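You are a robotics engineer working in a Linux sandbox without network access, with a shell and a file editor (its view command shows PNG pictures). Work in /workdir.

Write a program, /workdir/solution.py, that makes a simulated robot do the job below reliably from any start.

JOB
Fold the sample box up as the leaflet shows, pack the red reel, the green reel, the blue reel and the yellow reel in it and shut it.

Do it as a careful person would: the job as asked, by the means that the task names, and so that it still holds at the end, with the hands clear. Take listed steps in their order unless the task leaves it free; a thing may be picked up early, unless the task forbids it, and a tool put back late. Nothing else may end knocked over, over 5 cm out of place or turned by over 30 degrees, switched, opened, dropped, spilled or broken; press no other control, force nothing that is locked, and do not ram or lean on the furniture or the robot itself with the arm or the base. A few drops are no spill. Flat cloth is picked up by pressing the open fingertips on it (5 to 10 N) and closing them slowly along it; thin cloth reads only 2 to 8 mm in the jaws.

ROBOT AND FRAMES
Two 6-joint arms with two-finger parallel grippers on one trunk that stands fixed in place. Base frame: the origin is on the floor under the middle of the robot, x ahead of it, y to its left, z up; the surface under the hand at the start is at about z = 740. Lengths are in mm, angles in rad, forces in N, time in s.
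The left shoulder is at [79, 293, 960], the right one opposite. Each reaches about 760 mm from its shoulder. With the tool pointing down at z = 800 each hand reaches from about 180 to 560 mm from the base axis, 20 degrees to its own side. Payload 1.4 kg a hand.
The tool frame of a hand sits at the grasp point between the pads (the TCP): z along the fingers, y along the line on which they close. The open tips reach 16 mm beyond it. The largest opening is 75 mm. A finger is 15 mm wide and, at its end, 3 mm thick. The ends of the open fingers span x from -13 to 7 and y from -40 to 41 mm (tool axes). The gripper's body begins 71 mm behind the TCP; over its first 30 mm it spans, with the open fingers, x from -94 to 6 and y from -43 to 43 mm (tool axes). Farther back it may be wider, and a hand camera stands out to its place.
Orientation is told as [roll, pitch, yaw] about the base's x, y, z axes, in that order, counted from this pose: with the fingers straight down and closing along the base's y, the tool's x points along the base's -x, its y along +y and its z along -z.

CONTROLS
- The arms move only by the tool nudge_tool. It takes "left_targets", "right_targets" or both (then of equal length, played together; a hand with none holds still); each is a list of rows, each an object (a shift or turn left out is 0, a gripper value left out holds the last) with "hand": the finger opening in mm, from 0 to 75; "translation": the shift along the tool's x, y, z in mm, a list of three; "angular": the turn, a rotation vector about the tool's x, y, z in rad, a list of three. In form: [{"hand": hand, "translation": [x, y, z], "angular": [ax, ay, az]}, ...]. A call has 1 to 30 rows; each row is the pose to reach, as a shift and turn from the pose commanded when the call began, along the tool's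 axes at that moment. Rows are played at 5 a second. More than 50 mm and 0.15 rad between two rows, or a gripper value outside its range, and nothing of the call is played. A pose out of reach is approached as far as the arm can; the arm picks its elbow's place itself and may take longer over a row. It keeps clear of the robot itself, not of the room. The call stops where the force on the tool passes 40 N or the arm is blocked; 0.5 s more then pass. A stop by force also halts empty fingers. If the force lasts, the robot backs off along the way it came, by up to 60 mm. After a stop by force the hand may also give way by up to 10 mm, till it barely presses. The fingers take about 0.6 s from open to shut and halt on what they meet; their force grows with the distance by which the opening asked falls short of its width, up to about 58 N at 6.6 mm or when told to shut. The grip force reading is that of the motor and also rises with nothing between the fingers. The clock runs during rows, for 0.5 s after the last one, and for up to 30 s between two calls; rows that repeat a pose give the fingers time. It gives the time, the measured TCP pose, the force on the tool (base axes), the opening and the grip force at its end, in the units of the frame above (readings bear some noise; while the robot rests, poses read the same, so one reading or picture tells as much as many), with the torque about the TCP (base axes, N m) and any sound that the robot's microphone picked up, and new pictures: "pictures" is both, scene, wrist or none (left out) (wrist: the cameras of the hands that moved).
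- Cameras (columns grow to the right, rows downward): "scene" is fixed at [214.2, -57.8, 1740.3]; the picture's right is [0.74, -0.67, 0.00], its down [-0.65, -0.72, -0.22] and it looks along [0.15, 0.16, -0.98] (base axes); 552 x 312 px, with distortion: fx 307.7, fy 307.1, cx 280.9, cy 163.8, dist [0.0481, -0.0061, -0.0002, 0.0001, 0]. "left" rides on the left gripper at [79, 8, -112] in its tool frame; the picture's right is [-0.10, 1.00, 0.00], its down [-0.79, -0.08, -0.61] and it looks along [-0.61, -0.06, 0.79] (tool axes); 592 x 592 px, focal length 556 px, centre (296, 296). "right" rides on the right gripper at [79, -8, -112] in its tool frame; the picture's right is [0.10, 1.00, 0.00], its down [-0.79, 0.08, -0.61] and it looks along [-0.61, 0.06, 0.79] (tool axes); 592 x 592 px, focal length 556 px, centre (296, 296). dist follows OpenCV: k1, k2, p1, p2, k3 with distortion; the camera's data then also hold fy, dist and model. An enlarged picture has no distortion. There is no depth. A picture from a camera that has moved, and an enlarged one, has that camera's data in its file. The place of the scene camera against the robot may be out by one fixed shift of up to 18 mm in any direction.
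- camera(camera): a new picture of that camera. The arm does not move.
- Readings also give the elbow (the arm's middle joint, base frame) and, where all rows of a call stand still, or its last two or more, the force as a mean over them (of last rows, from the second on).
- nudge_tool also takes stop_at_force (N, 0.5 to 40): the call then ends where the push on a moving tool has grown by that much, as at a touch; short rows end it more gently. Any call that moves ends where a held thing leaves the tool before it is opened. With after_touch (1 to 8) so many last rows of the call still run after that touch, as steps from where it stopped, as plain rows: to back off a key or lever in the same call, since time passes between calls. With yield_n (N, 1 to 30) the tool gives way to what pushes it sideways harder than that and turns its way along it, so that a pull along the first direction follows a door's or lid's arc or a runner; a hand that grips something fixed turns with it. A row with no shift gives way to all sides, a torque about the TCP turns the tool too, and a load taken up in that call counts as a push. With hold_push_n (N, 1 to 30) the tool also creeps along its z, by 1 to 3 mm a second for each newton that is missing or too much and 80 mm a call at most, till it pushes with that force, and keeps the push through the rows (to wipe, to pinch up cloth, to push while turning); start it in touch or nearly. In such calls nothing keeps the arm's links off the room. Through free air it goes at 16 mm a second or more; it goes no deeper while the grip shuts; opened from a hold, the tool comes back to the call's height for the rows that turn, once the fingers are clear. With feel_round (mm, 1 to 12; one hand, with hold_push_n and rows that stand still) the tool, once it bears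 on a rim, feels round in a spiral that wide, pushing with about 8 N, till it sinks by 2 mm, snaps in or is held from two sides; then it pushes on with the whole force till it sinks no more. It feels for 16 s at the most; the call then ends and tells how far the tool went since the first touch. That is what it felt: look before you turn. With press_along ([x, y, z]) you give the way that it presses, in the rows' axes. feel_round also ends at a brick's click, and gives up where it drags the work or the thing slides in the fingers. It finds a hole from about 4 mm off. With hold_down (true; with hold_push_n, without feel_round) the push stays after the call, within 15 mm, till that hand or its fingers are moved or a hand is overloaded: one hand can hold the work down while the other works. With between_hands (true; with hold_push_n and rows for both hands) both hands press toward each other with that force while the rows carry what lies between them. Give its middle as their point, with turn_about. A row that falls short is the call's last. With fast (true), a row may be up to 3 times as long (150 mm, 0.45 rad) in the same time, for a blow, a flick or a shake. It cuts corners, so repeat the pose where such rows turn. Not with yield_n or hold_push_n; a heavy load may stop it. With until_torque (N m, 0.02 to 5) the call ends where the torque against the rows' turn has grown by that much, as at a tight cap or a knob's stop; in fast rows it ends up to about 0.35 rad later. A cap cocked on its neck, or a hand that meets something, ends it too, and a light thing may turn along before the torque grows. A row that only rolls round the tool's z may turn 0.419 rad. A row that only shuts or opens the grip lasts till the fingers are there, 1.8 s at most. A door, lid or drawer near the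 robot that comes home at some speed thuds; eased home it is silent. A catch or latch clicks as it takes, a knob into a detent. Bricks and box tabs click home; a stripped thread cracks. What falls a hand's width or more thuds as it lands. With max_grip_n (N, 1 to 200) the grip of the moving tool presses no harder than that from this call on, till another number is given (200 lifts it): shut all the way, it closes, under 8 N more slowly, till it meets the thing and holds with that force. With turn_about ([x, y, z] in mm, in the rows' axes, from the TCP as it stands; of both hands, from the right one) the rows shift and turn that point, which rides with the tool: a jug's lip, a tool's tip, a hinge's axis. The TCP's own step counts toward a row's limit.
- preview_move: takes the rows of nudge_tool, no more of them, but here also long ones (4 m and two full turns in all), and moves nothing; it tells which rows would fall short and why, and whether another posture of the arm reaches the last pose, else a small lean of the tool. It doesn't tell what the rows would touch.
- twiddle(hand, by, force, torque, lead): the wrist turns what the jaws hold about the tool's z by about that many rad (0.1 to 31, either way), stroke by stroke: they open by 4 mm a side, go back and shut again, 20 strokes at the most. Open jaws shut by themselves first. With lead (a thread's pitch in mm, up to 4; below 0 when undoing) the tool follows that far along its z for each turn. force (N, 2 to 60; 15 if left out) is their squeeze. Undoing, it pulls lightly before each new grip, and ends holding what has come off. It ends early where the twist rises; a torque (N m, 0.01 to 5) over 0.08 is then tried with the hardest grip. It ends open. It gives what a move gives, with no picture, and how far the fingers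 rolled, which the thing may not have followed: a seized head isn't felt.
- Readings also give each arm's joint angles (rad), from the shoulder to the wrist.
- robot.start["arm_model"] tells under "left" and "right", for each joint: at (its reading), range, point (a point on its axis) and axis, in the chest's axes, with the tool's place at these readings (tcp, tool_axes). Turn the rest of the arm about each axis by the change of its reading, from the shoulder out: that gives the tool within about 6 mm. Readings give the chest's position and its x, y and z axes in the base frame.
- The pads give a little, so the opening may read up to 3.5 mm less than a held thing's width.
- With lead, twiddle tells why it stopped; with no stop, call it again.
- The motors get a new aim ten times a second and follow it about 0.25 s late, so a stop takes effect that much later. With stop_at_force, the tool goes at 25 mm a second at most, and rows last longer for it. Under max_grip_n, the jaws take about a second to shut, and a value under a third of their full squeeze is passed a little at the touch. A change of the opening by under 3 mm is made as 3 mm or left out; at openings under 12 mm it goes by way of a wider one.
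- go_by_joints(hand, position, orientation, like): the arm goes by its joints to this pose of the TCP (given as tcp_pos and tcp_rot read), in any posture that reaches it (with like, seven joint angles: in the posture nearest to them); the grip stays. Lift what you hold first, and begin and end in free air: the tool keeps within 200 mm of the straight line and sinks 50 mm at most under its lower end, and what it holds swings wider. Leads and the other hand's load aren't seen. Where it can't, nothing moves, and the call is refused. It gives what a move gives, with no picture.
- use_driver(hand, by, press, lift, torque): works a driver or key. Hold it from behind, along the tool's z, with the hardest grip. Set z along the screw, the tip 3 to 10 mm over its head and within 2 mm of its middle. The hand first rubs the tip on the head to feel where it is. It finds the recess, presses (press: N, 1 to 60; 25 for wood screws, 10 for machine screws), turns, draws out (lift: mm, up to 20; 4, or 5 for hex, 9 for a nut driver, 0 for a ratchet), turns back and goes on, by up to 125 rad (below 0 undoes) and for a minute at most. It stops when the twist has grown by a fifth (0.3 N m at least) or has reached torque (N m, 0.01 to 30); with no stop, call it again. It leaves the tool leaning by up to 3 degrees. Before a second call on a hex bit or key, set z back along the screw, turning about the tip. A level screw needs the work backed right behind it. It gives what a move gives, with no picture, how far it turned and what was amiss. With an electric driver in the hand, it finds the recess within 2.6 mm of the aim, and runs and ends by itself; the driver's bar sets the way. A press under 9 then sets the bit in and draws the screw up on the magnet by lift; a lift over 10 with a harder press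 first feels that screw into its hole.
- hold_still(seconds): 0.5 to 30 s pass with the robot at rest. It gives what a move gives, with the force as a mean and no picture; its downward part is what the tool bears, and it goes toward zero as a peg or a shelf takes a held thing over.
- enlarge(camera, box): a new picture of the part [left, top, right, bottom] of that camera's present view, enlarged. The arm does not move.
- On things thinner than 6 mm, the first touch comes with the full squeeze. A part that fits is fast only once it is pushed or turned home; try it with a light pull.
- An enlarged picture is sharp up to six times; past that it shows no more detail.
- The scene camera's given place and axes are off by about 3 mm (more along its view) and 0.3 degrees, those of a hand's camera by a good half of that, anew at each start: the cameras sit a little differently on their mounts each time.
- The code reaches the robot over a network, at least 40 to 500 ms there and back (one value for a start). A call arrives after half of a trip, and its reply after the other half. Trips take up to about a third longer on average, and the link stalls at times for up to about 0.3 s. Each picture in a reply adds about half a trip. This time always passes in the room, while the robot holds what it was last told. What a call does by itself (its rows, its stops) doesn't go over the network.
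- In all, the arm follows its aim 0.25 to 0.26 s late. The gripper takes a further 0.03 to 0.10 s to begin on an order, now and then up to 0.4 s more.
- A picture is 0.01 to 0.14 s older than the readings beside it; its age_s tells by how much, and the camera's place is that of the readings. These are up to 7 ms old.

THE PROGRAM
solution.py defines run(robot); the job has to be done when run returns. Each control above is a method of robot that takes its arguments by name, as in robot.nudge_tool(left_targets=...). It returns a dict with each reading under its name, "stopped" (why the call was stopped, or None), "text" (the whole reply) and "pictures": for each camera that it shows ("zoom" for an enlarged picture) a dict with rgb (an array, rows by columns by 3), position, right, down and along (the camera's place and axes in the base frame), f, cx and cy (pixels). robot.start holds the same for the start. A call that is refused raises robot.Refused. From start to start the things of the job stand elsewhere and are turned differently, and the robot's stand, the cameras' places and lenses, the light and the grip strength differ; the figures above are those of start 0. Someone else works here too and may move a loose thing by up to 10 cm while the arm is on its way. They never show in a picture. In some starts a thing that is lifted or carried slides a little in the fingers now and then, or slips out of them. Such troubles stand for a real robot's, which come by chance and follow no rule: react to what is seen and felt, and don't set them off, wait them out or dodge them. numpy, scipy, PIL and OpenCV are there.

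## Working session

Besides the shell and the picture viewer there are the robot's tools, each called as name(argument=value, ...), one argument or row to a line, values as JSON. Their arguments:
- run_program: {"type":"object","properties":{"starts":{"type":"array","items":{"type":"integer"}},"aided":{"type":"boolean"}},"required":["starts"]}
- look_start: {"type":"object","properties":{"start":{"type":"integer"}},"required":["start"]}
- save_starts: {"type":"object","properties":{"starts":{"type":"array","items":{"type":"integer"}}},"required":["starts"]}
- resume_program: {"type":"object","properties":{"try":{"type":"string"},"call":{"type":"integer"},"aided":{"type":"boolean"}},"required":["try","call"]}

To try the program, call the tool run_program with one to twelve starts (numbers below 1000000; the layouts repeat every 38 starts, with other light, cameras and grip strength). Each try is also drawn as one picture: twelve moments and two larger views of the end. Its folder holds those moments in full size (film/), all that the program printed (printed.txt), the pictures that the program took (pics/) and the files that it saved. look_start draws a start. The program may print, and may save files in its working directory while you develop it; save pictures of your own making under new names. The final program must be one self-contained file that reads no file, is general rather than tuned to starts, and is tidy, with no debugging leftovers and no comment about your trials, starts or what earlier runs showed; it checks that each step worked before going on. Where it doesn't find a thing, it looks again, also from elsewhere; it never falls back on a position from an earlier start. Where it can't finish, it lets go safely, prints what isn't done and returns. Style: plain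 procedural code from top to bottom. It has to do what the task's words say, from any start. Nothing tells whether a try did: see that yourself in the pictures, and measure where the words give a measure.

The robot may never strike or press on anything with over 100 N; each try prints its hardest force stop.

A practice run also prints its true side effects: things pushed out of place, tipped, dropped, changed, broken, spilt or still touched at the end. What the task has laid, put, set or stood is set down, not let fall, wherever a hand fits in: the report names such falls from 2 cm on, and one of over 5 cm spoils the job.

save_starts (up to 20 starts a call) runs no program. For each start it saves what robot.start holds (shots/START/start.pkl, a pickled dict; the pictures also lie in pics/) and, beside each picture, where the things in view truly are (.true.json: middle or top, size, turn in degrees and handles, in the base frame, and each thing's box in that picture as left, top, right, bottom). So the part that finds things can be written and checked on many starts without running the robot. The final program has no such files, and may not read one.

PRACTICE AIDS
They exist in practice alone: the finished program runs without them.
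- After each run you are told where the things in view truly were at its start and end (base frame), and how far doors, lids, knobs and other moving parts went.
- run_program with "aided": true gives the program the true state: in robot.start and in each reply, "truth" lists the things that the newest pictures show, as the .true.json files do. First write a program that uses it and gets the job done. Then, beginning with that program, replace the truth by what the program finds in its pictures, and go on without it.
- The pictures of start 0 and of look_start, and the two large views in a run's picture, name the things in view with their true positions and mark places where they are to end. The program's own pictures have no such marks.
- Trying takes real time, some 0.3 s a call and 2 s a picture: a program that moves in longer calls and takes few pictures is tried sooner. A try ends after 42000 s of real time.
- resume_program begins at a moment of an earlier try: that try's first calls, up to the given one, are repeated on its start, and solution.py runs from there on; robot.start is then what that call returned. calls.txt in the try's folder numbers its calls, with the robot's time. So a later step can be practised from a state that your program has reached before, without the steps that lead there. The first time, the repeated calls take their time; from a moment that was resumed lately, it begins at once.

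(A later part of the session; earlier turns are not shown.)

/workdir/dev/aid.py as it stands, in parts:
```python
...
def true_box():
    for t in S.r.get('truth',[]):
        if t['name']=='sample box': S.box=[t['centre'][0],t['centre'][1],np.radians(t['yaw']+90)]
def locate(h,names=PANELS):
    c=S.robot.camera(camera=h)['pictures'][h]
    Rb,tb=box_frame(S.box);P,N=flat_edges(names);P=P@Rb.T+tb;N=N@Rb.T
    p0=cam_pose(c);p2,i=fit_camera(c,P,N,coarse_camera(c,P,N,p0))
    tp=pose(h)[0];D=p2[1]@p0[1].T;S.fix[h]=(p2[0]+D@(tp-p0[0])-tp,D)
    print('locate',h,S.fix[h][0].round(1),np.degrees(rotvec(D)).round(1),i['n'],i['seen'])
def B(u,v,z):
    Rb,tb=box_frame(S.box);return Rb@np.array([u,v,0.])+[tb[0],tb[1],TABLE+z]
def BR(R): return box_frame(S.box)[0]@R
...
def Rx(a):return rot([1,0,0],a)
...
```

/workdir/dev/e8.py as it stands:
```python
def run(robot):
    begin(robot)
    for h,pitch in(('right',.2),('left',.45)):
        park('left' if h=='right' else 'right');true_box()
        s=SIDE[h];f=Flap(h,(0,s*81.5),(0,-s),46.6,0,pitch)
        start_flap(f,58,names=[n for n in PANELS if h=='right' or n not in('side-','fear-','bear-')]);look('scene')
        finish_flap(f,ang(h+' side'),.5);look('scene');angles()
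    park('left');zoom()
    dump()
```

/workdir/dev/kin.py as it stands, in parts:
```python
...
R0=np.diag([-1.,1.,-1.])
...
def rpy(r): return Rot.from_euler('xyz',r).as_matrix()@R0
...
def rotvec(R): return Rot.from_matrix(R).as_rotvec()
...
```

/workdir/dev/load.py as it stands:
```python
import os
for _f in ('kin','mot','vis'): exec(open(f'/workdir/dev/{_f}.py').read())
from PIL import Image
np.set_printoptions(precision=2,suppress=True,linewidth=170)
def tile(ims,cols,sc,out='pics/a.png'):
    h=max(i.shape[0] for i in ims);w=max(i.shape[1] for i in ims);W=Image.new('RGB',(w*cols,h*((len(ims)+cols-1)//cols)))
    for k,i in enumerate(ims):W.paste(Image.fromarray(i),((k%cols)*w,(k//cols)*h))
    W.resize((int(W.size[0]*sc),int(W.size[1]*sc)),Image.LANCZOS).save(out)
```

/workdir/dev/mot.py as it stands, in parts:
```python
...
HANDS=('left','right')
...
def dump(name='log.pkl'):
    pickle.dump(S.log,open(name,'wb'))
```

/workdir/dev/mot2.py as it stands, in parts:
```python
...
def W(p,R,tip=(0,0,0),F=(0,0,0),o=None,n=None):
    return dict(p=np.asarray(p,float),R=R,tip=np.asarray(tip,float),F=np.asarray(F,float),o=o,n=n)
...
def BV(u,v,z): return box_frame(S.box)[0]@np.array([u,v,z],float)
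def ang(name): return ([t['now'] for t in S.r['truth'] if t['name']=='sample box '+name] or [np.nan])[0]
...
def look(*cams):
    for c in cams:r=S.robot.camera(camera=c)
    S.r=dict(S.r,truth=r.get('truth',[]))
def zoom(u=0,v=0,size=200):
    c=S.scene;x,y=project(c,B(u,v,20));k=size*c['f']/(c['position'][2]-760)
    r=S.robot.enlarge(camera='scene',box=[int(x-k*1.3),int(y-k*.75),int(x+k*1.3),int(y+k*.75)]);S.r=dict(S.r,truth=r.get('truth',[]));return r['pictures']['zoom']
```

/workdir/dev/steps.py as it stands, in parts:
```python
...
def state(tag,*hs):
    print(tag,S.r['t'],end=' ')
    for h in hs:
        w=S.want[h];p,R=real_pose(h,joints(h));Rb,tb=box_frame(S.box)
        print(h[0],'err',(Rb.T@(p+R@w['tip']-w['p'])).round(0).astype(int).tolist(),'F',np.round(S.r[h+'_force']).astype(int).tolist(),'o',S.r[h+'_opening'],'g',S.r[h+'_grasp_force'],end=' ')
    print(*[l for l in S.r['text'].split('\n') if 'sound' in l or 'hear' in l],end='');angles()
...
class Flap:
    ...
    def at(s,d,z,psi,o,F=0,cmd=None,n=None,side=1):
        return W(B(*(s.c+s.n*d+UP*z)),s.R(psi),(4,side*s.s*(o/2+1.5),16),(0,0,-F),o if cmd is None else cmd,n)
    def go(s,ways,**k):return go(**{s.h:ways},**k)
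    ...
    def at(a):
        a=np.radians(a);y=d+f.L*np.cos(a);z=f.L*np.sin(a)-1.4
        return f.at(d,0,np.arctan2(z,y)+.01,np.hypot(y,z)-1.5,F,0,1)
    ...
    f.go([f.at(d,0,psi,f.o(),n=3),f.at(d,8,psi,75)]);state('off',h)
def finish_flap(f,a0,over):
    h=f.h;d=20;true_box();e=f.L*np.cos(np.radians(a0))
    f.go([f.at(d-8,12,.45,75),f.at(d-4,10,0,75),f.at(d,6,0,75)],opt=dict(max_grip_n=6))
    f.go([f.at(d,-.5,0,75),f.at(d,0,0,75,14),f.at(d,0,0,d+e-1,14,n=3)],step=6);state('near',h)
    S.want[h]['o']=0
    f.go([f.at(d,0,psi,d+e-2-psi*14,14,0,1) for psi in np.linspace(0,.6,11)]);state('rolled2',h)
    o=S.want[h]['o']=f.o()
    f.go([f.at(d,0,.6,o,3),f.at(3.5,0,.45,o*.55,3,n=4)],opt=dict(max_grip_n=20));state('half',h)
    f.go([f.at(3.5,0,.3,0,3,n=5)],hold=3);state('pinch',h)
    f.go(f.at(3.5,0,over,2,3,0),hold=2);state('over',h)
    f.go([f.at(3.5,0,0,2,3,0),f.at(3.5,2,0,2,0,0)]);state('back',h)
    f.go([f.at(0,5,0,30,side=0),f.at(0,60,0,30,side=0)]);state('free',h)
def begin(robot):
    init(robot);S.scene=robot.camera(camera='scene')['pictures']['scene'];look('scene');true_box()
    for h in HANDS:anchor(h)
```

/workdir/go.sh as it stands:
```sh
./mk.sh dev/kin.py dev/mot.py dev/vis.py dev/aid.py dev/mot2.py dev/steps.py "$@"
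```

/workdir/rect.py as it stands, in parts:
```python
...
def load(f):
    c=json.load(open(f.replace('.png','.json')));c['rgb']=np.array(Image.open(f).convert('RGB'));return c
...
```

run_program(
  starts=[7],
  aided=true,
)

```text
start 7: the program ran to its end; ended at 19 s after 88 calls; force stops 0; side effects: none; picture: runs/020_start7/film.png
truly, at the start (base frame, mm): sample box middle [306.0, -21.0, 741.0], turned -90.0 degrees; reel middle [336.0, 304.0, 754.0], turned 93.0 degrees; sample box inside top [307.0, -21.0, 743.0], turned -90.0 degrees; reel middle [246.0, 299.0, 754.0], turned 93.0 degrees; reel middle [303.0, -382.0, 754.0], turned -19.0 degrees; reel middle [332.0, -297.0, 754.0], turned -19.0 degrees; sample box left side middle [305.0, 85.0, 741.0], turned to -0.0 degrees (shut 90.0, open 0.0); sample box right back ear middle [401.0, -126.0, 741.0], turned to 0.0 degrees (shut 90.0, open 0.0); sample box right side middle [306.0, -126.0, 741.0], turned to -0.0 degrees (shut 90.0, open 0.0); sample box left back ear middle [400.0, 85.0, 741.0], turned to 0.0 degrees (shut 90.0, open 0.0); sample box left front ear middle [207.0, 84.0, 741.0], turned to -0.0 degrees (shut 90.0, open 0.0); sample box back wall middle [401.0, -20.0, 741.0], turned to -0.0 degrees (shut 90.0, open 0.0); sample box right lid wing middle [495.0, -115.0, 741.0], turned to 0.0 degrees (shut 90.0, open 0.0); sample box right front ear middle [209.0, -127.0, 741.0], turned to -0.0 degrees (shut 90.0, open 0.0); sample box front wall middle [210.0, -21.0, 741.0], turned to -0.0 degrees (shut 90.0, open 0.0); second sample tray middle [318.0, -340.0, 746.0], turned -19.0 degrees
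truly, at the end (base frame, mm): sample box middle [306.0, -21.0, 741.0], turned -90.0 degrees; reel middle [336.0, 304.0, 754.0], turned 93.0 degrees; sample box inside top [307.0, -21.0, 743.0], turned -90.0 degrees; reel middle [246.0, 299.0, 754.0], turned 93.0 degrees; reel middle [303.0, -382.0, 754.0], turned -19.0 degrees; reel middle [332.0, -297.0, 754.0], turned -19.0 degrees; first sample tray middle [291.0, 301.0, 746.0], turned 93.0 degrees; sample box right back ear middle [401.0, -126.0, 741.0], turned to 0.0 degrees (shut 90.0, open 0.0); sample box right side middle [306.0, -126.0, 741.0], turned to -0.0 degrees (shut 90.0, open 0.0); sample box right lid wing middle [495.0, -115.0, 741.0], turned to 0.0 degrees (shut 90.0, open 0.0); sample box right front ear middle [209.0, -127.0, 741.0], turned to -0.0 degrees (shut 90.0, open 0.0); sample box back wall middle [401.0, -20.0, 741.0], turned to -0.0 degrees (shut 90.0, open 0.0); second sample tray middle [318.0, -340.0, 746.0], turned -19.0 degrees; sample box left side middle [305.0, 85.0, 741.0], turned to -0.0 degrees (shut 90.0, open 0.0); sample box left front ear middle [207.0, 84.0, 741.0], turned to -0.0 degrees (shut 90.0, open 0.0); sample box lid middle [492.0, -20.0, 741.0], turned to 0.0 degrees (shut 90.0, open 0.0)
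truly, parts that move: sample box left side turns from 90 (shut) to 0 (open) degrees: -0 at the start, -0 to -0 on the way, -0 at the end; sample box right back ear turns from 90 (shut) to 0 (open) degrees: 0 at the start, 0 to 0 on the way, 0 at the end; sample box right side turns from 90 (shut) to 0 (open) degrees: -0 at the start, -0 to -0 on the way, -0 at the end; sample box left back ear turns from 90 (shut) to 0 (open) degrees: 0 at the start, 0 to 0 on the way, 0 at the end; sample box left front ear turns from 90 (shut) to 0 (open) degrees: -0 at the start, -0 to -0 on the way, -0 at the end; sample box back wall turns from 90 (shut) to 0 (open) degrees: -0 at the start, -0 to -0 on the way, -0 at the end; sample box right lid wing turns from 90 (shut) to 0 (open) degrees: 0 at the start, 0 to 0 on the way, 0 at the end; sample box right front ear turns from 90 (shut) to 0 (open) degrees: -0 at the start, -0 to -0 on the way, -0 at the end
ont ear', 'centre': [209.0, -127.0, 741.0], 'handles': [[186.0, -123.0, 741.0]], 'moves': 'turns', 'axis': [-0.01, 1.0, 0.0], 'pivot': [238.0, -127.0, 741.0], 'now': -0.0, 'shut_open': [90.0, 0.0]}, {'name': 'sample box back wall', 'centre': [401.0, -20.0, 741.0], 'moves': 'turns', 'axis': [0.01, -1.0, 0.0], 'pivot': [377.0, -20.0, 741.0], 'now': -0.0, 'shut_open': [90.0, 0.0]}, {'name': 'second sample tray', 'centre': [318.0, -340.0, 746.0], 'size': [160.0, 200.0, 12.0], 'yaw': -19.0, 'tilt': 0, 'foot_top_z': [740.0, 752.0]}, {'name': 'sample box left side', 'centre': [305.0, 85.0, 741.0], 'moves': 'turns', 'axis': [1.0, 0.01, 0.0], 'pivot': [305.0, 61.0, 741.0], 'now': -0.0, 'shut_open': [90.0, 0.0]}, {'name': 'sample box left front ear', 'centre': [207.0, 84.0, 741.0], 'handles': [[185.0, 74.0, 741.0]], 'moves': 'turns',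 'axis': [-0.01, 1.0, 0.0], 'pivot': [237.0, 85.0, 741.0], 'now': -0.0, 'shut_open': [90.0, 0.0]}, {'name': 'sample box lid', 'centre': [492.0, -20.0, 741.0], 'moves': 'turns', 'axis': [0.01, -1.0, 0.0], 'pivot': [425.0, -20.0, 741.0], 'now': 0.0, 'shut_open': [90.0, 0.0]}], 'pictures': {}}
0 0 -130 ['252b', '266b', '172b', '172b', '170b', 'every row is in reach', 'every row is in reach']
0 0 0 ['254b', '268b', '171b', '172b', '172b', '!26r', '!71r']
0 0.3 -130 ['206b', '292b', '299b', '189b', '172b', 'every row is in reach', 'every row is in reach']
0 0.3 0 ['224b', '292b', '298b', '190b', '175b', '119b', '119b']
0 0.6 -130 ['279b', '254b', '318b', '319b', '178b', '44r', '44r']
0 0.6 0 ['272b', '254b', '317b', '318b', '179b', '139b', '139b']
1.57 0 -130 ['190b', '191b', '227b', '226b', '208b', '27b', '27b']
1.57 0 0 ['191b', '191b', '227b', '226b', '208b', '47b', '!72r']
1.57 0.5 -130 ['209b', '227b', '227b', '226b', '208b', '113b', '93b']
1.57 0.5 0 ['213b', '227b', '227b', '226b', '208b', '47b', '47b']
(0, 0) (0, 0) 0 [(2, 'he other arm', 141)]
(0, 0.4) (0, 0.4) 0 [(2, 'he other arm', 146)]
(-1.57, 0.0) (1.57, 0.0) 0 [(2, 'he other arm', 228)]
(-1.57, 0.4) (1.57, 0.4) 0 [(2, 'he other arm', 87)]
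(-1.57, 0.7) (1.57, 0.7) 0 []
(-1.57, 0.7) (1.57, 0.0) 0 [(2, 'he other arm', 111)]
(-1.57, 0.7) (0, 0.2) 0 [(2, 'he other arm', 67)]
(-1.57, 0.4) (0, 0.2) 0 [(2, 'he other arm', 117)]
(-0.8, 0.4) (0.8, 0.4) 0 [(2, 'he other arm', 104)]
(-0.8, 0.7) (0.8, 0.7) 0 [(2, 'he other arm', 27)]
(-1.57, 0.4) (1.57, 0.4) -110 [(2, 'he other arm', 25)]
(-0.8, 0.4) (0.8, 0.4) -110 [(2, 'he other arm', 37)]
(0, 0.3) (0, 0.3) -110 [(2, 'he other arm', 81)]
```

```bash
cd /workdir && sed -i "s/(('right',.2),('left',.45))/(('right',.3),('left',.55))/" dev/e8.py && sh go.sh dev/e8.py
```

```text
(no output)
```

run_program(
  starts=[18],
  aided=true,
)

```text
start 18: the program ran to its end; ended at 51 s after 28 calls; force stops 0; side effects: sample box is still touched; sample box left side is still touched; picture: runs/021_start18/film.png
truly, at the start (base frame, mm): sample box middle [363.0, 3.0, 741.0], turned -93.0 degrees; reel middle [473.0, 238.0, 754.0], turned 73.0 degrees; sample box inside top [364.0, 3.0, 743.0], turned -93.0 degrees; reel middle [388.0, 265.0, 754.0], turned 73.0 degrees; reel middle [500.0, -299.0, 754.0], turned 54.0 degrees; reel middle [426.0, -247.0, 754.0], turned 54.0 degrees; sample box left front ear middle [272.0, 114.0, 741.0], turned to -0.0 degrees (shut 90.0, open 0.0); sample box right side middle [356.0, -103.0, 741.0], turned to -0.0 degrees (shut 90.0, open 0.0); sample box left side middle [369.0, 108.0, 741.0], turned to -0.0 degrees (shut 90.0, open 0.0); sample box right front ear middle [259.0, -97.0, 741.0], turned to -0.0 degrees (shut 90.0, open 0.0); sample box front wall middle [267.0, 8.0, 741.0], turned to -0.0 degrees (shut 90.0, open 0.0); sample box wall top middle [240.0, 10.0, 741.0], turned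 to -0.0 degrees (shut 90.0, open 0.0); sample box inner wall middle [213.0, 12.0, 741.0], turned to 0.0 degrees (shut 90.0, open 0.0); sample box right back ear middle [451.0, -108.0, 741.0], turned to 0.0 degrees (shut 90.0, open 0.0); sample box left back ear middle [464.0, 102.0, 741.0], turned to 0.0 degrees (shut 90.0, open 0.0); sample box back wall middle [458.0, -3.0, 741.0], turned to -0.0 degrees (shut 90.0, open 0.0)
truly, at the end (base frame, mm): sample box middle [366.0, 25.0, 741.0], turned -93.0 degrees; reel middle [473.0, 238.0, 754.0], turned 73.0 degrees; sample box inside top [367.0, 25.0, 743.0], turned -93.0 degrees; reel middle [388.0, 265.0, 754.0], turned 73.0 degrees; reel middle [500.0, -299.0, 754.0], turned 54.0 degrees; reel middle [426.0, -247.0, 754.0], turned 54.0 degrees; sample box left side middle [371.0, 131.0, 742.0], turned to 0.0 degrees (shut 90.0, open 0.0); sample box left front ear middle [274.0, 136.0, 742.0], turned to 0.1 degrees (shut 90.0, open 0.0); sample box left back ear middle [466.0, 125.0, 742.0], turned to 0.1 degrees (shut 90.0, open 0.0); sample box front wall middle [270.0, 30.0, 742.0], turned to 0.1 degrees (shut 90.0, open 0.0); sample box back wall middle [461.0, 20.0, 742.0], turned to 0.0 degrees (shut 90.0, open 0.0); sample box wall top middle [243.0, 32.0, 742.0], turned to -0.0 degrees (shut 90.0, open 0.0); first sample tray middle [430.0, 251.0, 746.0], turned 73.0 degrees; sample box inner wall middle [216.0, 33.0, 742.0], turned to -0.0 degrees (shut 90.0, open 0.0); sample box right side middle [360.0, -78.0, 753.0], turned to 27.3 degrees (shut 90.0, open 0.0); sample box left lid wing middle [560.0, 110.0, 742.0], turned to 0.0 degrees (shut 90.0, open 0.0)
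truly, parts that move: sample box left front ear turns from 90 (shut) to 0 (open) degrees: -0 at the start, -0 to 0.1 on the way, 0.1 at the end; sample box right side turns from 90 (shut) to 0 (open) degrees: -0 at the start, -0 to 56.8 on the way, 27.3 at the end; sample box left side turns from 90 (shut) to 0 (open) degrees: -0 at the start, -0 to -0 on the way, 0 at the end; sample box right front ear turns from 90 (shut) to 0 (open) degrees: -0 at the start, -0 to -0 on the way, 0 at the end; sample box front wall turns from 90 (shut) to 0 (open) degrees: -0 at the start, -0 to 0.2 on the way, 0.1 at the end; sample box wall top turns from 90 (shut) to 0 (open) degrees: -0 at the start, -0 to -0 on the way, -0 at the end; sample box inner wall turns from 90 (shut) to 0 (open) degrees: 0 at the start, 0 to 0 on the way, -0 at the end; sample box right back ear turns from 90 (shut) to 0 (open) degrees: 0 at the start, 0 to 0 on the way, 0 at the end
locate right [ 4.8 -2.3 -2. ] [-0.7  1.   0.7] 181 185
closed 11.3 r err [-9, -8, -7] F [0, -2, 27] o 66.2 g 9.0   | box=[362.0, 0.0, 741.0],-93.0,t0
rolled 16.9 r err [-5, -8, -7] F [2, -2, 27] o 45.1 g 5.6   | box=[363.0, 4.0, 741.0],-94.0,t0 rs=45
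off 18.7 r err [1, -5, 0] F [5, 8, -2] o 74.8 g 0.0   | box=[363.0, 5.0, 742.0],-94.0,t0 rs=21
near 23.6 r err [-4, -3, -3] F [0, -2, 14] o 62.9 g 0.2   | box=[362.0, 3.0, 741.0],-94.0,t0 rs=21
rolled2 31.4 r err [-4, -4, -3] F [-2, -5, 14] o 45.1 g 4.0   | box=[363.0, 8.0, 741.0],-94.0,t0 rs=57
half 33.2 r err [-1, -3, 9] F [-1, -1, 9] o 33.8 g 15.6   | box=[364.0, 13.0, 741.0],-94.0,t0 rs=47
pinch 35.5 r err [-2, -16, 15] F [-1, 0, 9] o 28.9 g 16.2   | box=[364.0, 13.0, 741.0],-94.0,t0 rs=44
over 36.9 r err [-3, -11, 19] F [-4, -5, 11] o 28.6 g 16.7   | box=[364.0, 13.0, 741.0],-94.0,t0 rs=55
back 38.9 r err [2, -9, 10] F [3, 0, 4] o 23.0 g 5.8   | box=[366.0, 24.0, 741.0],-93.0,t0 rs=31
free 40.3 r err [3, -2, 0] F [3, 2, -2] o 30.2 g 0.1   | box=[366.0, 24.0, 742.0],-93.0,t0 rs=27
  | box=[366.0, 24.0, 742.0],-93.0,t0 rs=27
locate left [ 1.9 -5.1  3.6] [-1.  -2.  -1.4] 184 217
  !! None ["left hand out of reach, approached as far as the arm can: row 3 (row 3: the arm would meet the robot's body; short by 16.0 mm and 0.052 rad)"]
```

```bash
cd /workdir && cat > dev/e10.py <<'E'
def run(robot):
    begin(robot)
    O=22
    def side(h,v,z,phi,P=0,down=0,n=None,o=O):
        s=SIDE[h];return W(B(0,s*v,z),BR(Rx(-s*phi)@R0),(2,s*o/2,16),BV(0,-s*P,-down),o,n)
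    def both(*ws,**k):go(**{h:[side(h,*w) for w in ws] for h in HANDS},**k)
    both((150,90,.2))
    for h in HANDS:locate(h)
    look('scene')
    for P,phi in((10,.17),(14,.17),(7,.17)):
        true_box()
        both((134,10,phi));both((133,-.5,phi),(133,0,phi,0,2),step=6);state('down',*HANDS)
        both((128,0,phi,P,2,3));state('load',*HANDS)
        def arc(a):r=np.radians(a);return(81.5+46.6*np.cos(r),46.6*np.sin(r),phi,P*min(1,(30/a)**.7),0,1)
        both(*[arc(a) for a in(2,5,9,14)]);state('14',*HANDS)
        if min(ang('left side'),ang('right side'))>5:break
        both((134,25,phi))
    both(*[arc(a) for a in(20,26,32,38,44)]);state('44',*HANDS)
    both((105,33,.3,3,0,4));state('60',*HANDS)
    both((84,32,.4,3,0,4));state('90',*HANDS)
    both((70,30,.5,3,0,4));state('115',*HANDS);zoom()
    both((90,30,.4),(95,30,.2),(95,70,.2));state('free',*HANDS)
    dump()
E
sh go.sh dev/e10.py
```

```text
(no output)
```

run_program(
  starts=[18],
  aided=true,
)

```text
start 18: the program ran to its end; ended at 35 s after 29 calls; force stops 0; side effects: none; picture: runs/022_start18/film.png
truly, at the start (base frame, mm): sample box middle [363.0, 3.0, 741.0], turned -93.0 degrees; reel middle [473.0, 238.0, 754.0], turned 73.0 degrees; sample box inside top [364.0, 3.0, 743.0], turned -93.0 degrees; reel middle [388.0, 265.0, 754.0], turned 73.0 degrees; reel middle [500.0, -299.0, 754.0], turned 54.0 degrees; reel middle [426.0, -247.0, 754.0], turned 54.0 degrees; sample box left front ear middle [272.0, 114.0, 741.0], turned to -0.0 degrees (shut 90.0, open 0.0); sample box right side middle [356.0, -103.0, 741.0], turned to -0.0 degrees (shut 90.0, open 0.0); sample box left side middle [369.0, 108.0, 741.0], turned to -0.0 degrees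 (shut 90.0, open 0.0); sample box right front ear middle [259.0, -97.0, 741.0], turned to -0.0 degrees (shut 90.0, open 0.0); sample box front wall middle [267.0, 8.0, 741.0], turned to -0.0 degrees (shut 90.0, open 0.0); sample box wall top middle [240.0, 10.0, 741.0], turned to -0.0 degrees (shut 90.0, open 0.0); sample box inner wall middle [213.0, 12.0, 741.0], turned to 0.0 degrees (shut 90.0, open 0.0); sample box right back ear middle [451.0, -108.0, 741.0], turned to 0.0 degrees (shut 90.0, open 0.0); sample box left back ear middle [464.0, 102.0, 741.0], turned to 0.0 degrees (shut 90.0, open 0.0); sample box back wall middle [458.0, -3.0, 741.0], turned to -0.0 degrees (shut 90.0, open 0.0)
truly, at the end (base frame, mm): sample box middle [362.0, 1.0, 742.0], turned -94.0 degrees; reel middle [473.0, 238.0, 754.0], turned 73.0 degrees; sample box inside top [363.0, 1.0, 743.0], turned -94.0 degrees; reel middle [388.0, 265.0, 754.0], turned 73.0 degrees; reel middle [500.0, -299.0, 754.0], turned 54.0 degrees; reel middle [426.0, -247.0, 754.0], turned 54.0 degrees; sample box right side middle [354.0, -104.0, 742.0], turned to -0.1 degrees (shut 90.0, open 0.0); sample box left side middle [370.0, 106.0, 742.0], turned to -0.1 degrees (shut 90.0, open 0.0); sample box right back ear middle [449.0, -112.0, 742.0], turned to 0.5 degrees (shut 90.0, open 0.0); sample box right front ear middle [256.0, -97.0, 742.0], turned to 0.2 degrees (shut 90.0, open 0.0); sample box left back ear middle [465.0, 99.0, 742.0], turned to 0.8 degrees (shut 90.0, open 0.0); sample box left front ear middle [273.0, 114.0, 742.0], turned to 0.4 degrees (shut 90.0, open 0.0); sample box front wall middle [266.0, 8.0, 742.0], turned to -0.0 degrees (shut 90.0, open 0.0); sample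 box back wall middle [457.0, -7.0, 742.0], turned to -0.0 degrees (shut 90.0, open 0.0); sample box wall top middle [239.0, 10.0, 742.0], turned to 0.0 degrees (shut 90.0, open 0.0); first sample tray middle [430.0, 251.0, 746.0], turned 73.0 degrees
truly, parts that move: sample box left front ear turns from 90 (shut) to 0 (open) degrees: -0 at the start, -0 to 1.1 on the way, 0.4 at the end; sample box right side turns from 90 (shut) to 0 (open) degrees: -0 at the start, -0.1 to 0.2 on the way, -0.1 at the end; sample box left side turns from 90 (shut) to 0 (open) degrees: -0 at the start, -0.2 to 0.5 on the way, -0.1 at the end; sample box right front ear turns from 90 (shut) to 0 (open) degrees: -0 at the start, -0 to 0.4 on the way, 0.2 at the end; sample box front wall turns from 90 (shut) to 0 (open) degrees: -0 at the start, -0.4 to 0.4 on the way, -0 at the end; sample box wall top turns from 90 (shut) to 0 (open) degrees: -0 at the start, -0 to 0.5 on the way, 0 at the end; sample box inner wall turns from 90 (shut) to 0 (open) degrees: 0 at the start, 0 to 0.1 on the way, 0.1 at the end; sample box right back ear turns from 90 (shut) to 0 (open) degrees: 0 at the start, 0 to 0.5 on the way, 0.5 at the end
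locate left [ 0.7 -4.3 -0.6] [-1.5 -2.7 -0.9] 152 157
locate right [ 4.8 -1.3  0.7] [0.6 0.9 0.8] 112 122
down 7.5 l err [-1, 0, -1] F [1, 0, 5] o 21.6 g 0.0 r err [-1, -4, 0] F [1, -1, 7] o 21.6 g 0.0   | box=[363.0, 3.0, 741.0],-93.0,t0
load 8.9 l err [0, -4, 1] F [-5, 13, 2] o 22.4 g 4.9 r err [4, 8, 3] F [-4, -11, 3] o 22.4 g 5.1   | box=[364.0, 5.0, 742.0],-93.0,t0
14 10.5 l err [-2, -4, -1] F [-1, 10, -3] o 22.4 g 4.4 r err [1, 4, 0] F [-1, -10, -3] o 22.4 g 5.0   | box=[362.0, 3.0, 750.0],-94.0,t1 bw=-1
down 14.1 l err [-1, 2, -1] F [-1, 3, 5] o 21.6 g 0.3 r err [-2, -1, 0] F [-1, 0, 6] o 21.6 g 0.0   | box=[361.0, 2.0, 742.0],-94.0,t0 lbe=1 lfe=1
load 15.6 l err [0, -4, 0] F [-3, 17, 1] o 22.7 g 6.5 r err [1, 9, 2] F [-7, -15, 4] o 22.7 g 6.3   | box=[363.0, 4.0, 742.0],-94.0,t0 lbe=1 lfe=1
14 17.2 l err [-1, -5, -1] F [2, 14, -3] o 22.7 g 6.6 r err [-2, 6, -1] F [-1, -15, -4] o 22.7 g 6.9   | box=[361.0, 3.0, 750.0],-95.0,t1 lbe=1 lfe=1 bw=-1
down 21.2 l err [-3, 0, 0] F [-1, 1, 5] o 21.6 g 0.1 r err [-4, -2, 0] F [-1, -1, 4] o 21.6 g 0.1   | box=[362.0, 1.0, 742.0],-94.0,t0 lfe=1 lbe=1
load 22.6 l err [-1, -5, 0] F [-6, 10, 3] o 22.1 g 3.2 r err [0, 3, 1] F [-2, -8, 2] o 22.1 g 2.9   | box=[363.0, 0.0, 742.0],-94.0,t0 lbe=1 lfe=1
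14 24.3 l err [-1, -4, 0] F [0, 7, -4] o 22.1 g 2.8 r err [-1, 3, 1] F [-1, -8, -2] o 22.1 g 3.7   | box=[362.0, 0.0, 751.0],-95.0,t0 lbe=1 lfe=1 bw=-1
44 27.5 l err [5, -28, 3] F [0, 1, -1] o 21.6 g 0.1 r err [9, 31, 8] F [1, 0, -2] o 21.6 g 0.1   | box=[362.0, 1.0, 742.0],-94.0,t0 lbe=1
60 29.2 l err [2, -15, 1] F [5, -2, -2] o 21.6 g 0.0 r err [2, 15, 4] F [2, 3, -1] o 21.6 g 0.1   | box=[362.0, 1.0, 742.0],-94.0,t0 lbe=1
90 30.8 l err [2, -14, 5] F [0, 1, 1] o 21.6 g 0.1 r err [2, 14, 4] F [2, -1, 1] o 21.6 g 0.1   | box=[362.0, 1.0, 742.0],-94.0,t0 lbe=1
115 32.4 l err [1, -13, 5] F [1, -1, 2] o 21.6 g 0.0 r err [2, 12, 5] F [-1, -1, 3] o 21.6 g 0.2   | box=[362.0, 1.0, 742.0],-94.0,t0 lbe=1
free 34.5 l err [-1, -1, 0] F [0, 0, -3] o 21.6 g 0.0 r err [1, -1, 1] F [0, -1, -2] o 21.6 g 0.1   | box=[362.0, 1.0, 742.0],-94.0,t0 lbe=1
```

```bash
cd /workdir && cat > dev/e10.py <<'E'
def run(robot):
    begin(robot)
    O=54
    def side(h,v,z,phi,P=0,down=0,n=None,o=O):
        s=SIDE[h];return W(B(0,s*v,z),BR(Rx(-s*phi)@R0),(2,s*o/2,16),BV(0,-s*P,-down),o,n)
    def both(*ws,**k):go(**{h:[side(h,*w) for w in ws] for h in HANDS},**k)
    both((150,90,.2))
    for h in HANDS:locate(h)
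    look('scene');P=16;phi=.1
    both((134,10,phi));both((133,-.5,phi),(133,0,phi,0,2),step=6);state('down',*HANDS)
    both((128,0,phi,P,2,3));state('load',*HANDS)
    def arc(a,phi,P,down):r=np.radians(a);return(81.5+46.6*np.cos(r),46.6*np.sin(r),phi,P,down,1)
    def kick(a):return arc(a,.05-np.radians(a)*.85,P,2)
    both(arc(0,.05,P,2),kick(2),kick(4));state('4',*HANDS)
    for a in(8,12):both(kick(a-2),kick(a));state(a,*HANDS)
    for a,phi in((16,-.1),(20,-.05),(25,0),(30,.05),(36,.1),(44,.2)):
        both(arc(a,phi,P*min(1,(20/a)**.7),0));state(a,*HANDS)
        if ang('left side')<3:return
    for v,z,phi,P,o in((105,33,.3,7,40),(95,32,.4,7,30),(84,32,.5,7,24),(70,30,.6,7,20)):
        both((v,z,phi,P,0,3,o));state(v,*HANDS)
    zoom()
    both((90,30,.4,0,0,None,20),(95,30,.2,0,0,None,20),(95,70,.2,0,0,None,20));state('free',*HANDS)
    dump()
E
sh go.sh dev/e10.py
```

```text
(no output)
```

run_program(
  starts=[18],
  aided=true,
)

```text
start 18: the program ran to its end; ended at 10 s after 12 calls; force stops 0; side effects: sample box right side is still touched; sample box left side is still touched; picture: runs/023_start18/film.png
truly, at the start (base frame, mm): sample box middle [363.0, 3.0, 741.0], turned -93.0 degrees; reel middle [473.0, 238.0, 754.0], turned 73.0 degrees; sample box inside top [364.0, 3.0, 743.0], turned -93.0 degrees; reel middle [388.0, 265.0, 754.0], turned 73.0 degrees; reel middle [500.0, -299.0, 754.0], turned 54.0 degrees; reel middle [426.0, -247.0, 754.0], turned 54.0 degrees; sample box left front ear middle [272.0, 114.0, 741.0], turned to -0.0 degrees (shut 90.0, open 0.0); sample box right side middle [356.0, -103.0, 741.0], turned to -0.0 degrees (shut 90.0, open 0.0); sample box left side middle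 [369.0, 108.0, 741.0], turned to -0.0 degrees (shut 90.0, open 0.0); sample box right front ear middle [259.0, -97.0, 741.0], turned to -0.0 degrees (shut 90.0, open 0.0); sample box front wall middle [267.0, 8.0, 741.0], turned to -0.0 degrees (shut 90.0, open 0.0); sample box wall top middle [240.0, 10.0, 741.0], turned to -0.0 degrees (shut 90.0, open 0.0); sample box inner wall middle [213.0, 12.0, 741.0], turned to 0.0 degrees (shut 90.0, open 0.0); sample box right back ear middle [451.0, -108.0, 741.0], turned to 0.0 degrees (shut 90.0, open 0.0); sample box left back ear middle [464.0, 102.0, 741.0], turned to 0.0 degrees (shut 90.0, open 0.0); sample box back wall middle [458.0, -3.0, 741.0], turned to -0.0 degrees (shut 90.0, open 0.0)
truly, at the end (base frame, mm): sample box middle [364.0, 7.0, 742.0], turned -94.0 degrees; reel middle [473.0, 238.0, 754.0], turned 73.0 degrees; sample box inside top [366.0, 7.0, 743.0], turned -94.0 degrees; reel middle [388.0, 265.0, 754.0], turned 73.0 degrees; reel middle [500.0, -299.0, 754.0], turned 54.0 degrees; sample box left side middle [371.0, 112.0, 742.0], turned to 1.0 degrees (shut 90.0, open 0.0); sample box right side middle [357.0, -99.0, 742.0], turned to 0.0 degrees (shut 90.0, open 0.0); sample box right back ear middle [452.0, -105.0, 742.0], turned to 0.0 degrees (shut 90.0, open 0.0); sample box left front ear middle [274.0, 118.0, 742.0], turned to 0.0 degrees (shut 90.0, open 0.0); sample box left back ear middle [466.0, 106.0, 742.0], turned to 0.0 degrees (shut 90.0, open 0.0); sample box right front ear middle [260.0, -92.0, 742.0], turned to 0.0 degrees (shut 90.0, open 0.0); sample box back wall middle [460.0, 0.0, 741.0], turned to 0.0 degrees (shut 90.0, open 0.0); sample box front wall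 middle [268.0, 13.0, 742.0], turned to -0.0 degrees (shut 90.0, open 0.0); first sample tray middle [430.0, 251.0, 746.0], turned 73.0 degrees; sample box wall top middle [241.0, 15.0, 742.0], turned to 0.0 degrees (shut 90.0, open 0.0); sample box inner wall middle [214.0, 16.0, 742.0], turned to 0.0 degrees (shut 90.0, open 0.0)
truly, parts that move: sample box left front ear turns from 90 (shut) to 0 (open) degrees: -0 at the start, -0 to -0 on the way, 0 at the end; sample box right side turns from 90 (shut) to 0 (open) degrees: -0 at the start, -0 to -0 on the way, 0 at the end; sample box left side turns from 90 (shut) to 0 (open) degrees: -0 at the start, -0 to 1.1 on the way, 1 at the end; sample box right front ear turns from 90 (shut) to 0 (open) degrees: -0 at the start, -0 to -0 on the way, 0 at the end; sample box front wall turns from 90 (shut) to 0 (open) degrees: -0 at the start, -0 to -0 on the way, -0 at the end; sample box wall top turns from 90 (shut) to 0 (open) degrees: -0 at the start, -0 to -0 on the way, 0 at the end; sample box inner wall turns from 90 (shut) to 0 (open) degrees: 0 at the start, 0 to 0 on the way, 0 at the end; sample box right back ear turns from 90 (shut) to 0 (open) degrees: 0 at the start, 0 to 0 on the way, 0 at the end
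locate left [ 0.5 -4.9 -0.9] [-1.5 -2.8 -0.9] 235 238
locate right [ 3.7 -0.9 -0.8] [0.3 0.5 0.7] 162 165
down 7.4 l err [-1, 1, 0] F [1, -1, 4] o 54.0 g 0.0 r err [3, -1, -1] F [0, -1, 5] o 54.0 g 0.0   | box=[363.0, 3.0, 741.0],-93.0,t0
load 8.8 l err [-2, -2, 0] F [0, 17, 2] o 55.1 g 7.7 r err [6, 14, 1] F [-6, -17, 4] o 55.1 g 6.9   | box=[365.0, 9.0, 742.0],-94.0,t0
  !! stopped in row 3 (left hand): the arm was blocked (hand on something outside); the commanded pose is now the measured one []
```

```bash
cd /workdir && sed -i "s/P=16;phi=.1/P=12.5;phi=.1/" dev/e10.py && sh go.sh dev/e10.py && python3 - <<'E'
exec(open('/workdir/dev/load.py').read())
for run in('023_start18','022_start18','017_start7'):
  log=pickle.load(open(f'runs/{run}/log.pkl','rb'));print(run)
  for cmd,r in log:
    o=[]
    for h in HANDS:
        e=np.linalg.norm(cmd[h][0]-r[h+'_tcp_pos']);a=np.linalg.norm(rotvec(cmd[h][1].T@rpy(r[h+'_tcp_rot'])));o+=[round(e),round(a,2)]
    if max(o)>30:print(r['t'],o,end='; ')
  print()
E
```

```text
023_start18
8.8 [86, np.float64(0.31), 82, np.float64(0.29)]; 10.0 [95, np.float64(0.3), 97, np.float64(0.3)]; 
022_start18
8.9 [48, np.float64(0.16), 47, np.float64(0.16)]; 10.5 [54, np.float64(0.19), 60, np.float64(0.2)]; 15.6 [67, np.float64(0.24), 70, np.float64(0.25)]; 17.2 [74, np.float64(0.26), 83, np.float64(0.29)]; 22.6 [32, np.float64(0.11), 35, np.float64(0.12)]; 24.3 [39, np.float64(0.13), 45, np.float64(0.15)]; 
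017_start7
10.2 [3, np.float64(0.01), 47, np.float64(0.1)]; 11.3 [3, np.float64(0.01), 54, np.float64(0.18)]; 12.2 [3, np.float64(0.01), 51, np.float64(0.15)]; 13.1 [3, np.float64(0.01), 49, np.float64(0.12)]; 14.4 [3, np.float64(0.01), 50, np.float64(0.08)]; 15.4 [2, np.float64(0.01), 53, np.float64(0.07)]; 16.8 [3, np.float64(0.01), 60, np.float64(0.1)]; 18.2 [3, np.float64(0.01), 71, np.float64(0.15)]; 19.6 [2, np.float64(0.01), 84, np.float64(0.21)]; 20.9 [2, np.float64(0.01), 99, np.float64(0.28)]; 
```

run_program(
  starts=[18],
  aided=true,
)

```text
start 18: the program ran to its end; ended at 11 s after 13 calls; force stops 0; side effects: none; picture: runs/024_start18/film.png
truly, at the start (base frame, mm): sample box middle [363.0, 3.0, 741.0], turned -93.0 degrees; reel middle [473.0, 238.0, 754.0], turned 73.0 degrees; sample box inside top [364.0, 3.0, 743.0], turned -93.0 degrees; reel middle [388.0, 265.0, 754.0], turned 73.0 degrees; reel middle [500.0, -299.0, 754.0], turned 54.0 degrees; reel middle [426.0, -247.0, 754.0], turned 54.0 degrees; sample box left front ear middle [272.0, 114.0, 741.0], turned to -0.0 degrees (shut 90.0, open 0.0); sample box right side middle [356.0, -103.0, 741.0], turned to -0.0 degrees (shut 90.0, open 0.0); sample box left side middle [369.0, 108.0, 741.0], turned to -0.0 degrees (shut 90.0, open 0.0); sample box right front ear middle [259.0, -97.0, 741.0], turned to -0.0 degrees (shut 90.0, open 0.0); sample box front wall middle [267.0, 8.0, 741.0], turned to -0.0 degrees (shut 90.0, open 0.0); sample box wall top middle [240.0, 10.0, 741.0], turned to -0.0 degrees (shut 90.0, open 0.0); sample box inner wall middle [213.0, 12.0, 741.0], turned to 0.0 degrees (shut 90.0, open 0.0); sample box right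 back ear middle [451.0, -108.0, 741.0], turned to 0.0 degrees (shut 90.0, open 0.0); sample box left back ear middle [464.0, 102.0, 741.0], turned to 0.0 degrees (shut 90.0, open 0.0); sample box back wall middle [458.0, -3.0, 741.0], turned to -0.0 degrees (shut 90.0, open 0.0)
truly, at the end (base frame, mm): sample box middle [364.0, 4.0, 742.0], turned -94.0 degrees; reel middle [473.0, 238.0, 754.0], turned 73.0 degrees; sample box inside top [366.0, 4.0, 743.0], turned -94.0 degrees; reel middle [388.0, 265.0, 754.0], turned 73.0 degrees; reel middle [500.0, -299.0, 754.0], turned 54.0 degrees; sample box right side middle [357.0, -101.0, 742.0], turned to 1.4 degrees (shut 90.0, open 0.0); sample box left side middle [371.0, 110.0, 742.0], turned to 1.0 degrees (shut 90.0, open 0.0); sample box right back ear middle [452.0, -107.0, 742.0], turned to 0.0 degrees (shut 90.0, open 0.0); sample box left front ear middle [274.0, 116.0, 742.0], turned to 0.0 degrees (shut 90.0, open 0.0); sample box left back ear middle [466.0, 103.0, 742.0], turned to 0.0 degrees (shut 90.0, open 0.0); sample box right front ear middle [260.0, -95.0, 742.0], turned to 0.0 degrees (shut 90.0, open 0.0); sample box front wall middle [268.0, 10.0, 742.0], turned to 0.0 degrees (shut 90.0, open 0.0); sample box back wall middle [460.0, -2.0, 742.0], turned to 0.0 degrees (shut 90.0, open 0.0); first sample tray middle [430.0, 251.0, 746.0], turned 73.0 degrees; sample box wall top middle [241.0, 12.0, 742.0], turned to -0.0 degrees (shut 90.0, open 0.0); sample box inner wall middle [214.0, 14.0, 742.0], turned to -0.0 degrees (shut 90.0, open 0.0)
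truly, parts that move: sample box left front ear turns from 90 (shut) to 0 (open) degrees: -0 at the start, -0 to -0 on the way, 0 at the end; sample box right side turns from 90 (shut) to 0 (open) degrees: -0 at the start, -0.1 to 1.4 on the way, 1.4 at the end; sample box left side turns from 90 (shut) to 0 (open) degrees: -0 at the start, -0 to 2.8 on the way, 1 at the end; sample box right front ear turns from 90 (shut) to 0 (open) degrees: -0 at the start, -0 to -0 on the way, 0 at the end; sample box front wall turns from 90 (shut) to 0 (open) degrees: -0 at the start, -0 to -0 on the way, 0 at the end; sample box wall top turns from 90 (shut) to 0 (open) degrees: -0 at the start, -0 to -0 on the way, -0 at the end; sample box inner wall turns from 90 (shut) to 0 (open) degrees: 0 at the start, 0 to 0 on the way, -0 at the end; sample box right back ear turns from 90 (shut) to 0 (open) degrees: 0 at the start, 0 to 0 on the way, 0 at the end
locate left [ 0.7 -4.6 -1.1] [-1.6 -2.8 -0.9] 231 237
locate right [ 4.  -1.1 -0.6] [0.4 0.5 0.7] 163 168
down 7.6 l err [-2, 1, -1] F [-1, 0, 4] o 54.0 g 0.0 r err [3, -1, -1] F [3, 0, 5] o 54.0 g 0.0   | box=[363.0, 3.0, 741.0],-93.0,t0
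load 9.0 l err [-2, -1, 0] F [-5, 16, 2] o 55.1 g 6.1 r err [4, 12, 0] F [-5, -13, 2] o 54.8 g 6.2   | box=[365.0, 9.0, 742.0],-94.0,t0
4 10.4 l err [-1, -4, -1] F [-4, 16, 2] o 54.8 g 5.2 r err [5, 9, -2] F [-4, -15, 2] o 54.8 g 5.6   | box=[365.0, 5.0, 741.0],-94.0,t0 ls=3 rs=1
  !! stopped in row 1 (left hand): the arm was blocked (hand on something outside); the commanded pose is now the measured one []
```

```bash
cd /workdir && python3 - <<'E'
s=open('dev/steps.py').read()
a=s.index('def finish_flap');b=s.index('def begin')
s=s[:a]+'''def finish_flap(f,a0,over,lam=.68):
    h=f.h;true_box();e=f.L*np.cos(np.radians(a0));z=f.L*np.sin(np.radians(a0))
    d=-e+(z-2)*np.tan(lam)-2;o=36
    f.go([f.at(-e-14,z+25,0,75,side=-1),f.at(-e-14,z+10,-lam,o,side=-1),f.at(-e-10,1,-lam,o,side=-1),f.at(d,0,-lam,o,side=-1,n=3)],opt=dict(max_grip_n=40));state('under',h)
    r=f.L-(z-2)/np.cos(lam)
    def held(psi,o=3,cmd=0,F=2):return f.at(r*np.sin(psi),r*np.cos(psi)-1.4,psi,o,F,cmd,side=0)
    f.go(dict(held(-lam,F=0),n=6),hold=3);state('pinch',h)
    f.go([held(p) for p in np.linspace(-lam,0,7)]);state('upright',h)
    f.go([held(p) for p in np.linspace(0,over,6)],hold=2);state('over',h)
    f.go([held(p,F=0) for p in np.linspace(over,0,5)]);state('back',h)
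    f.go([held(0,cmd=30,F=0),f.at(0,70,0,30,side=0)]);state('free',h)
'''+s[b:]
open('dev/steps.py','w').write(s)
E
sed -i "s/(('right',.3),('left',.55))/(('right',.25),('left',.25))/" dev/e8.py && sh go.sh dev/e8.py
```

```text
(no output)
```

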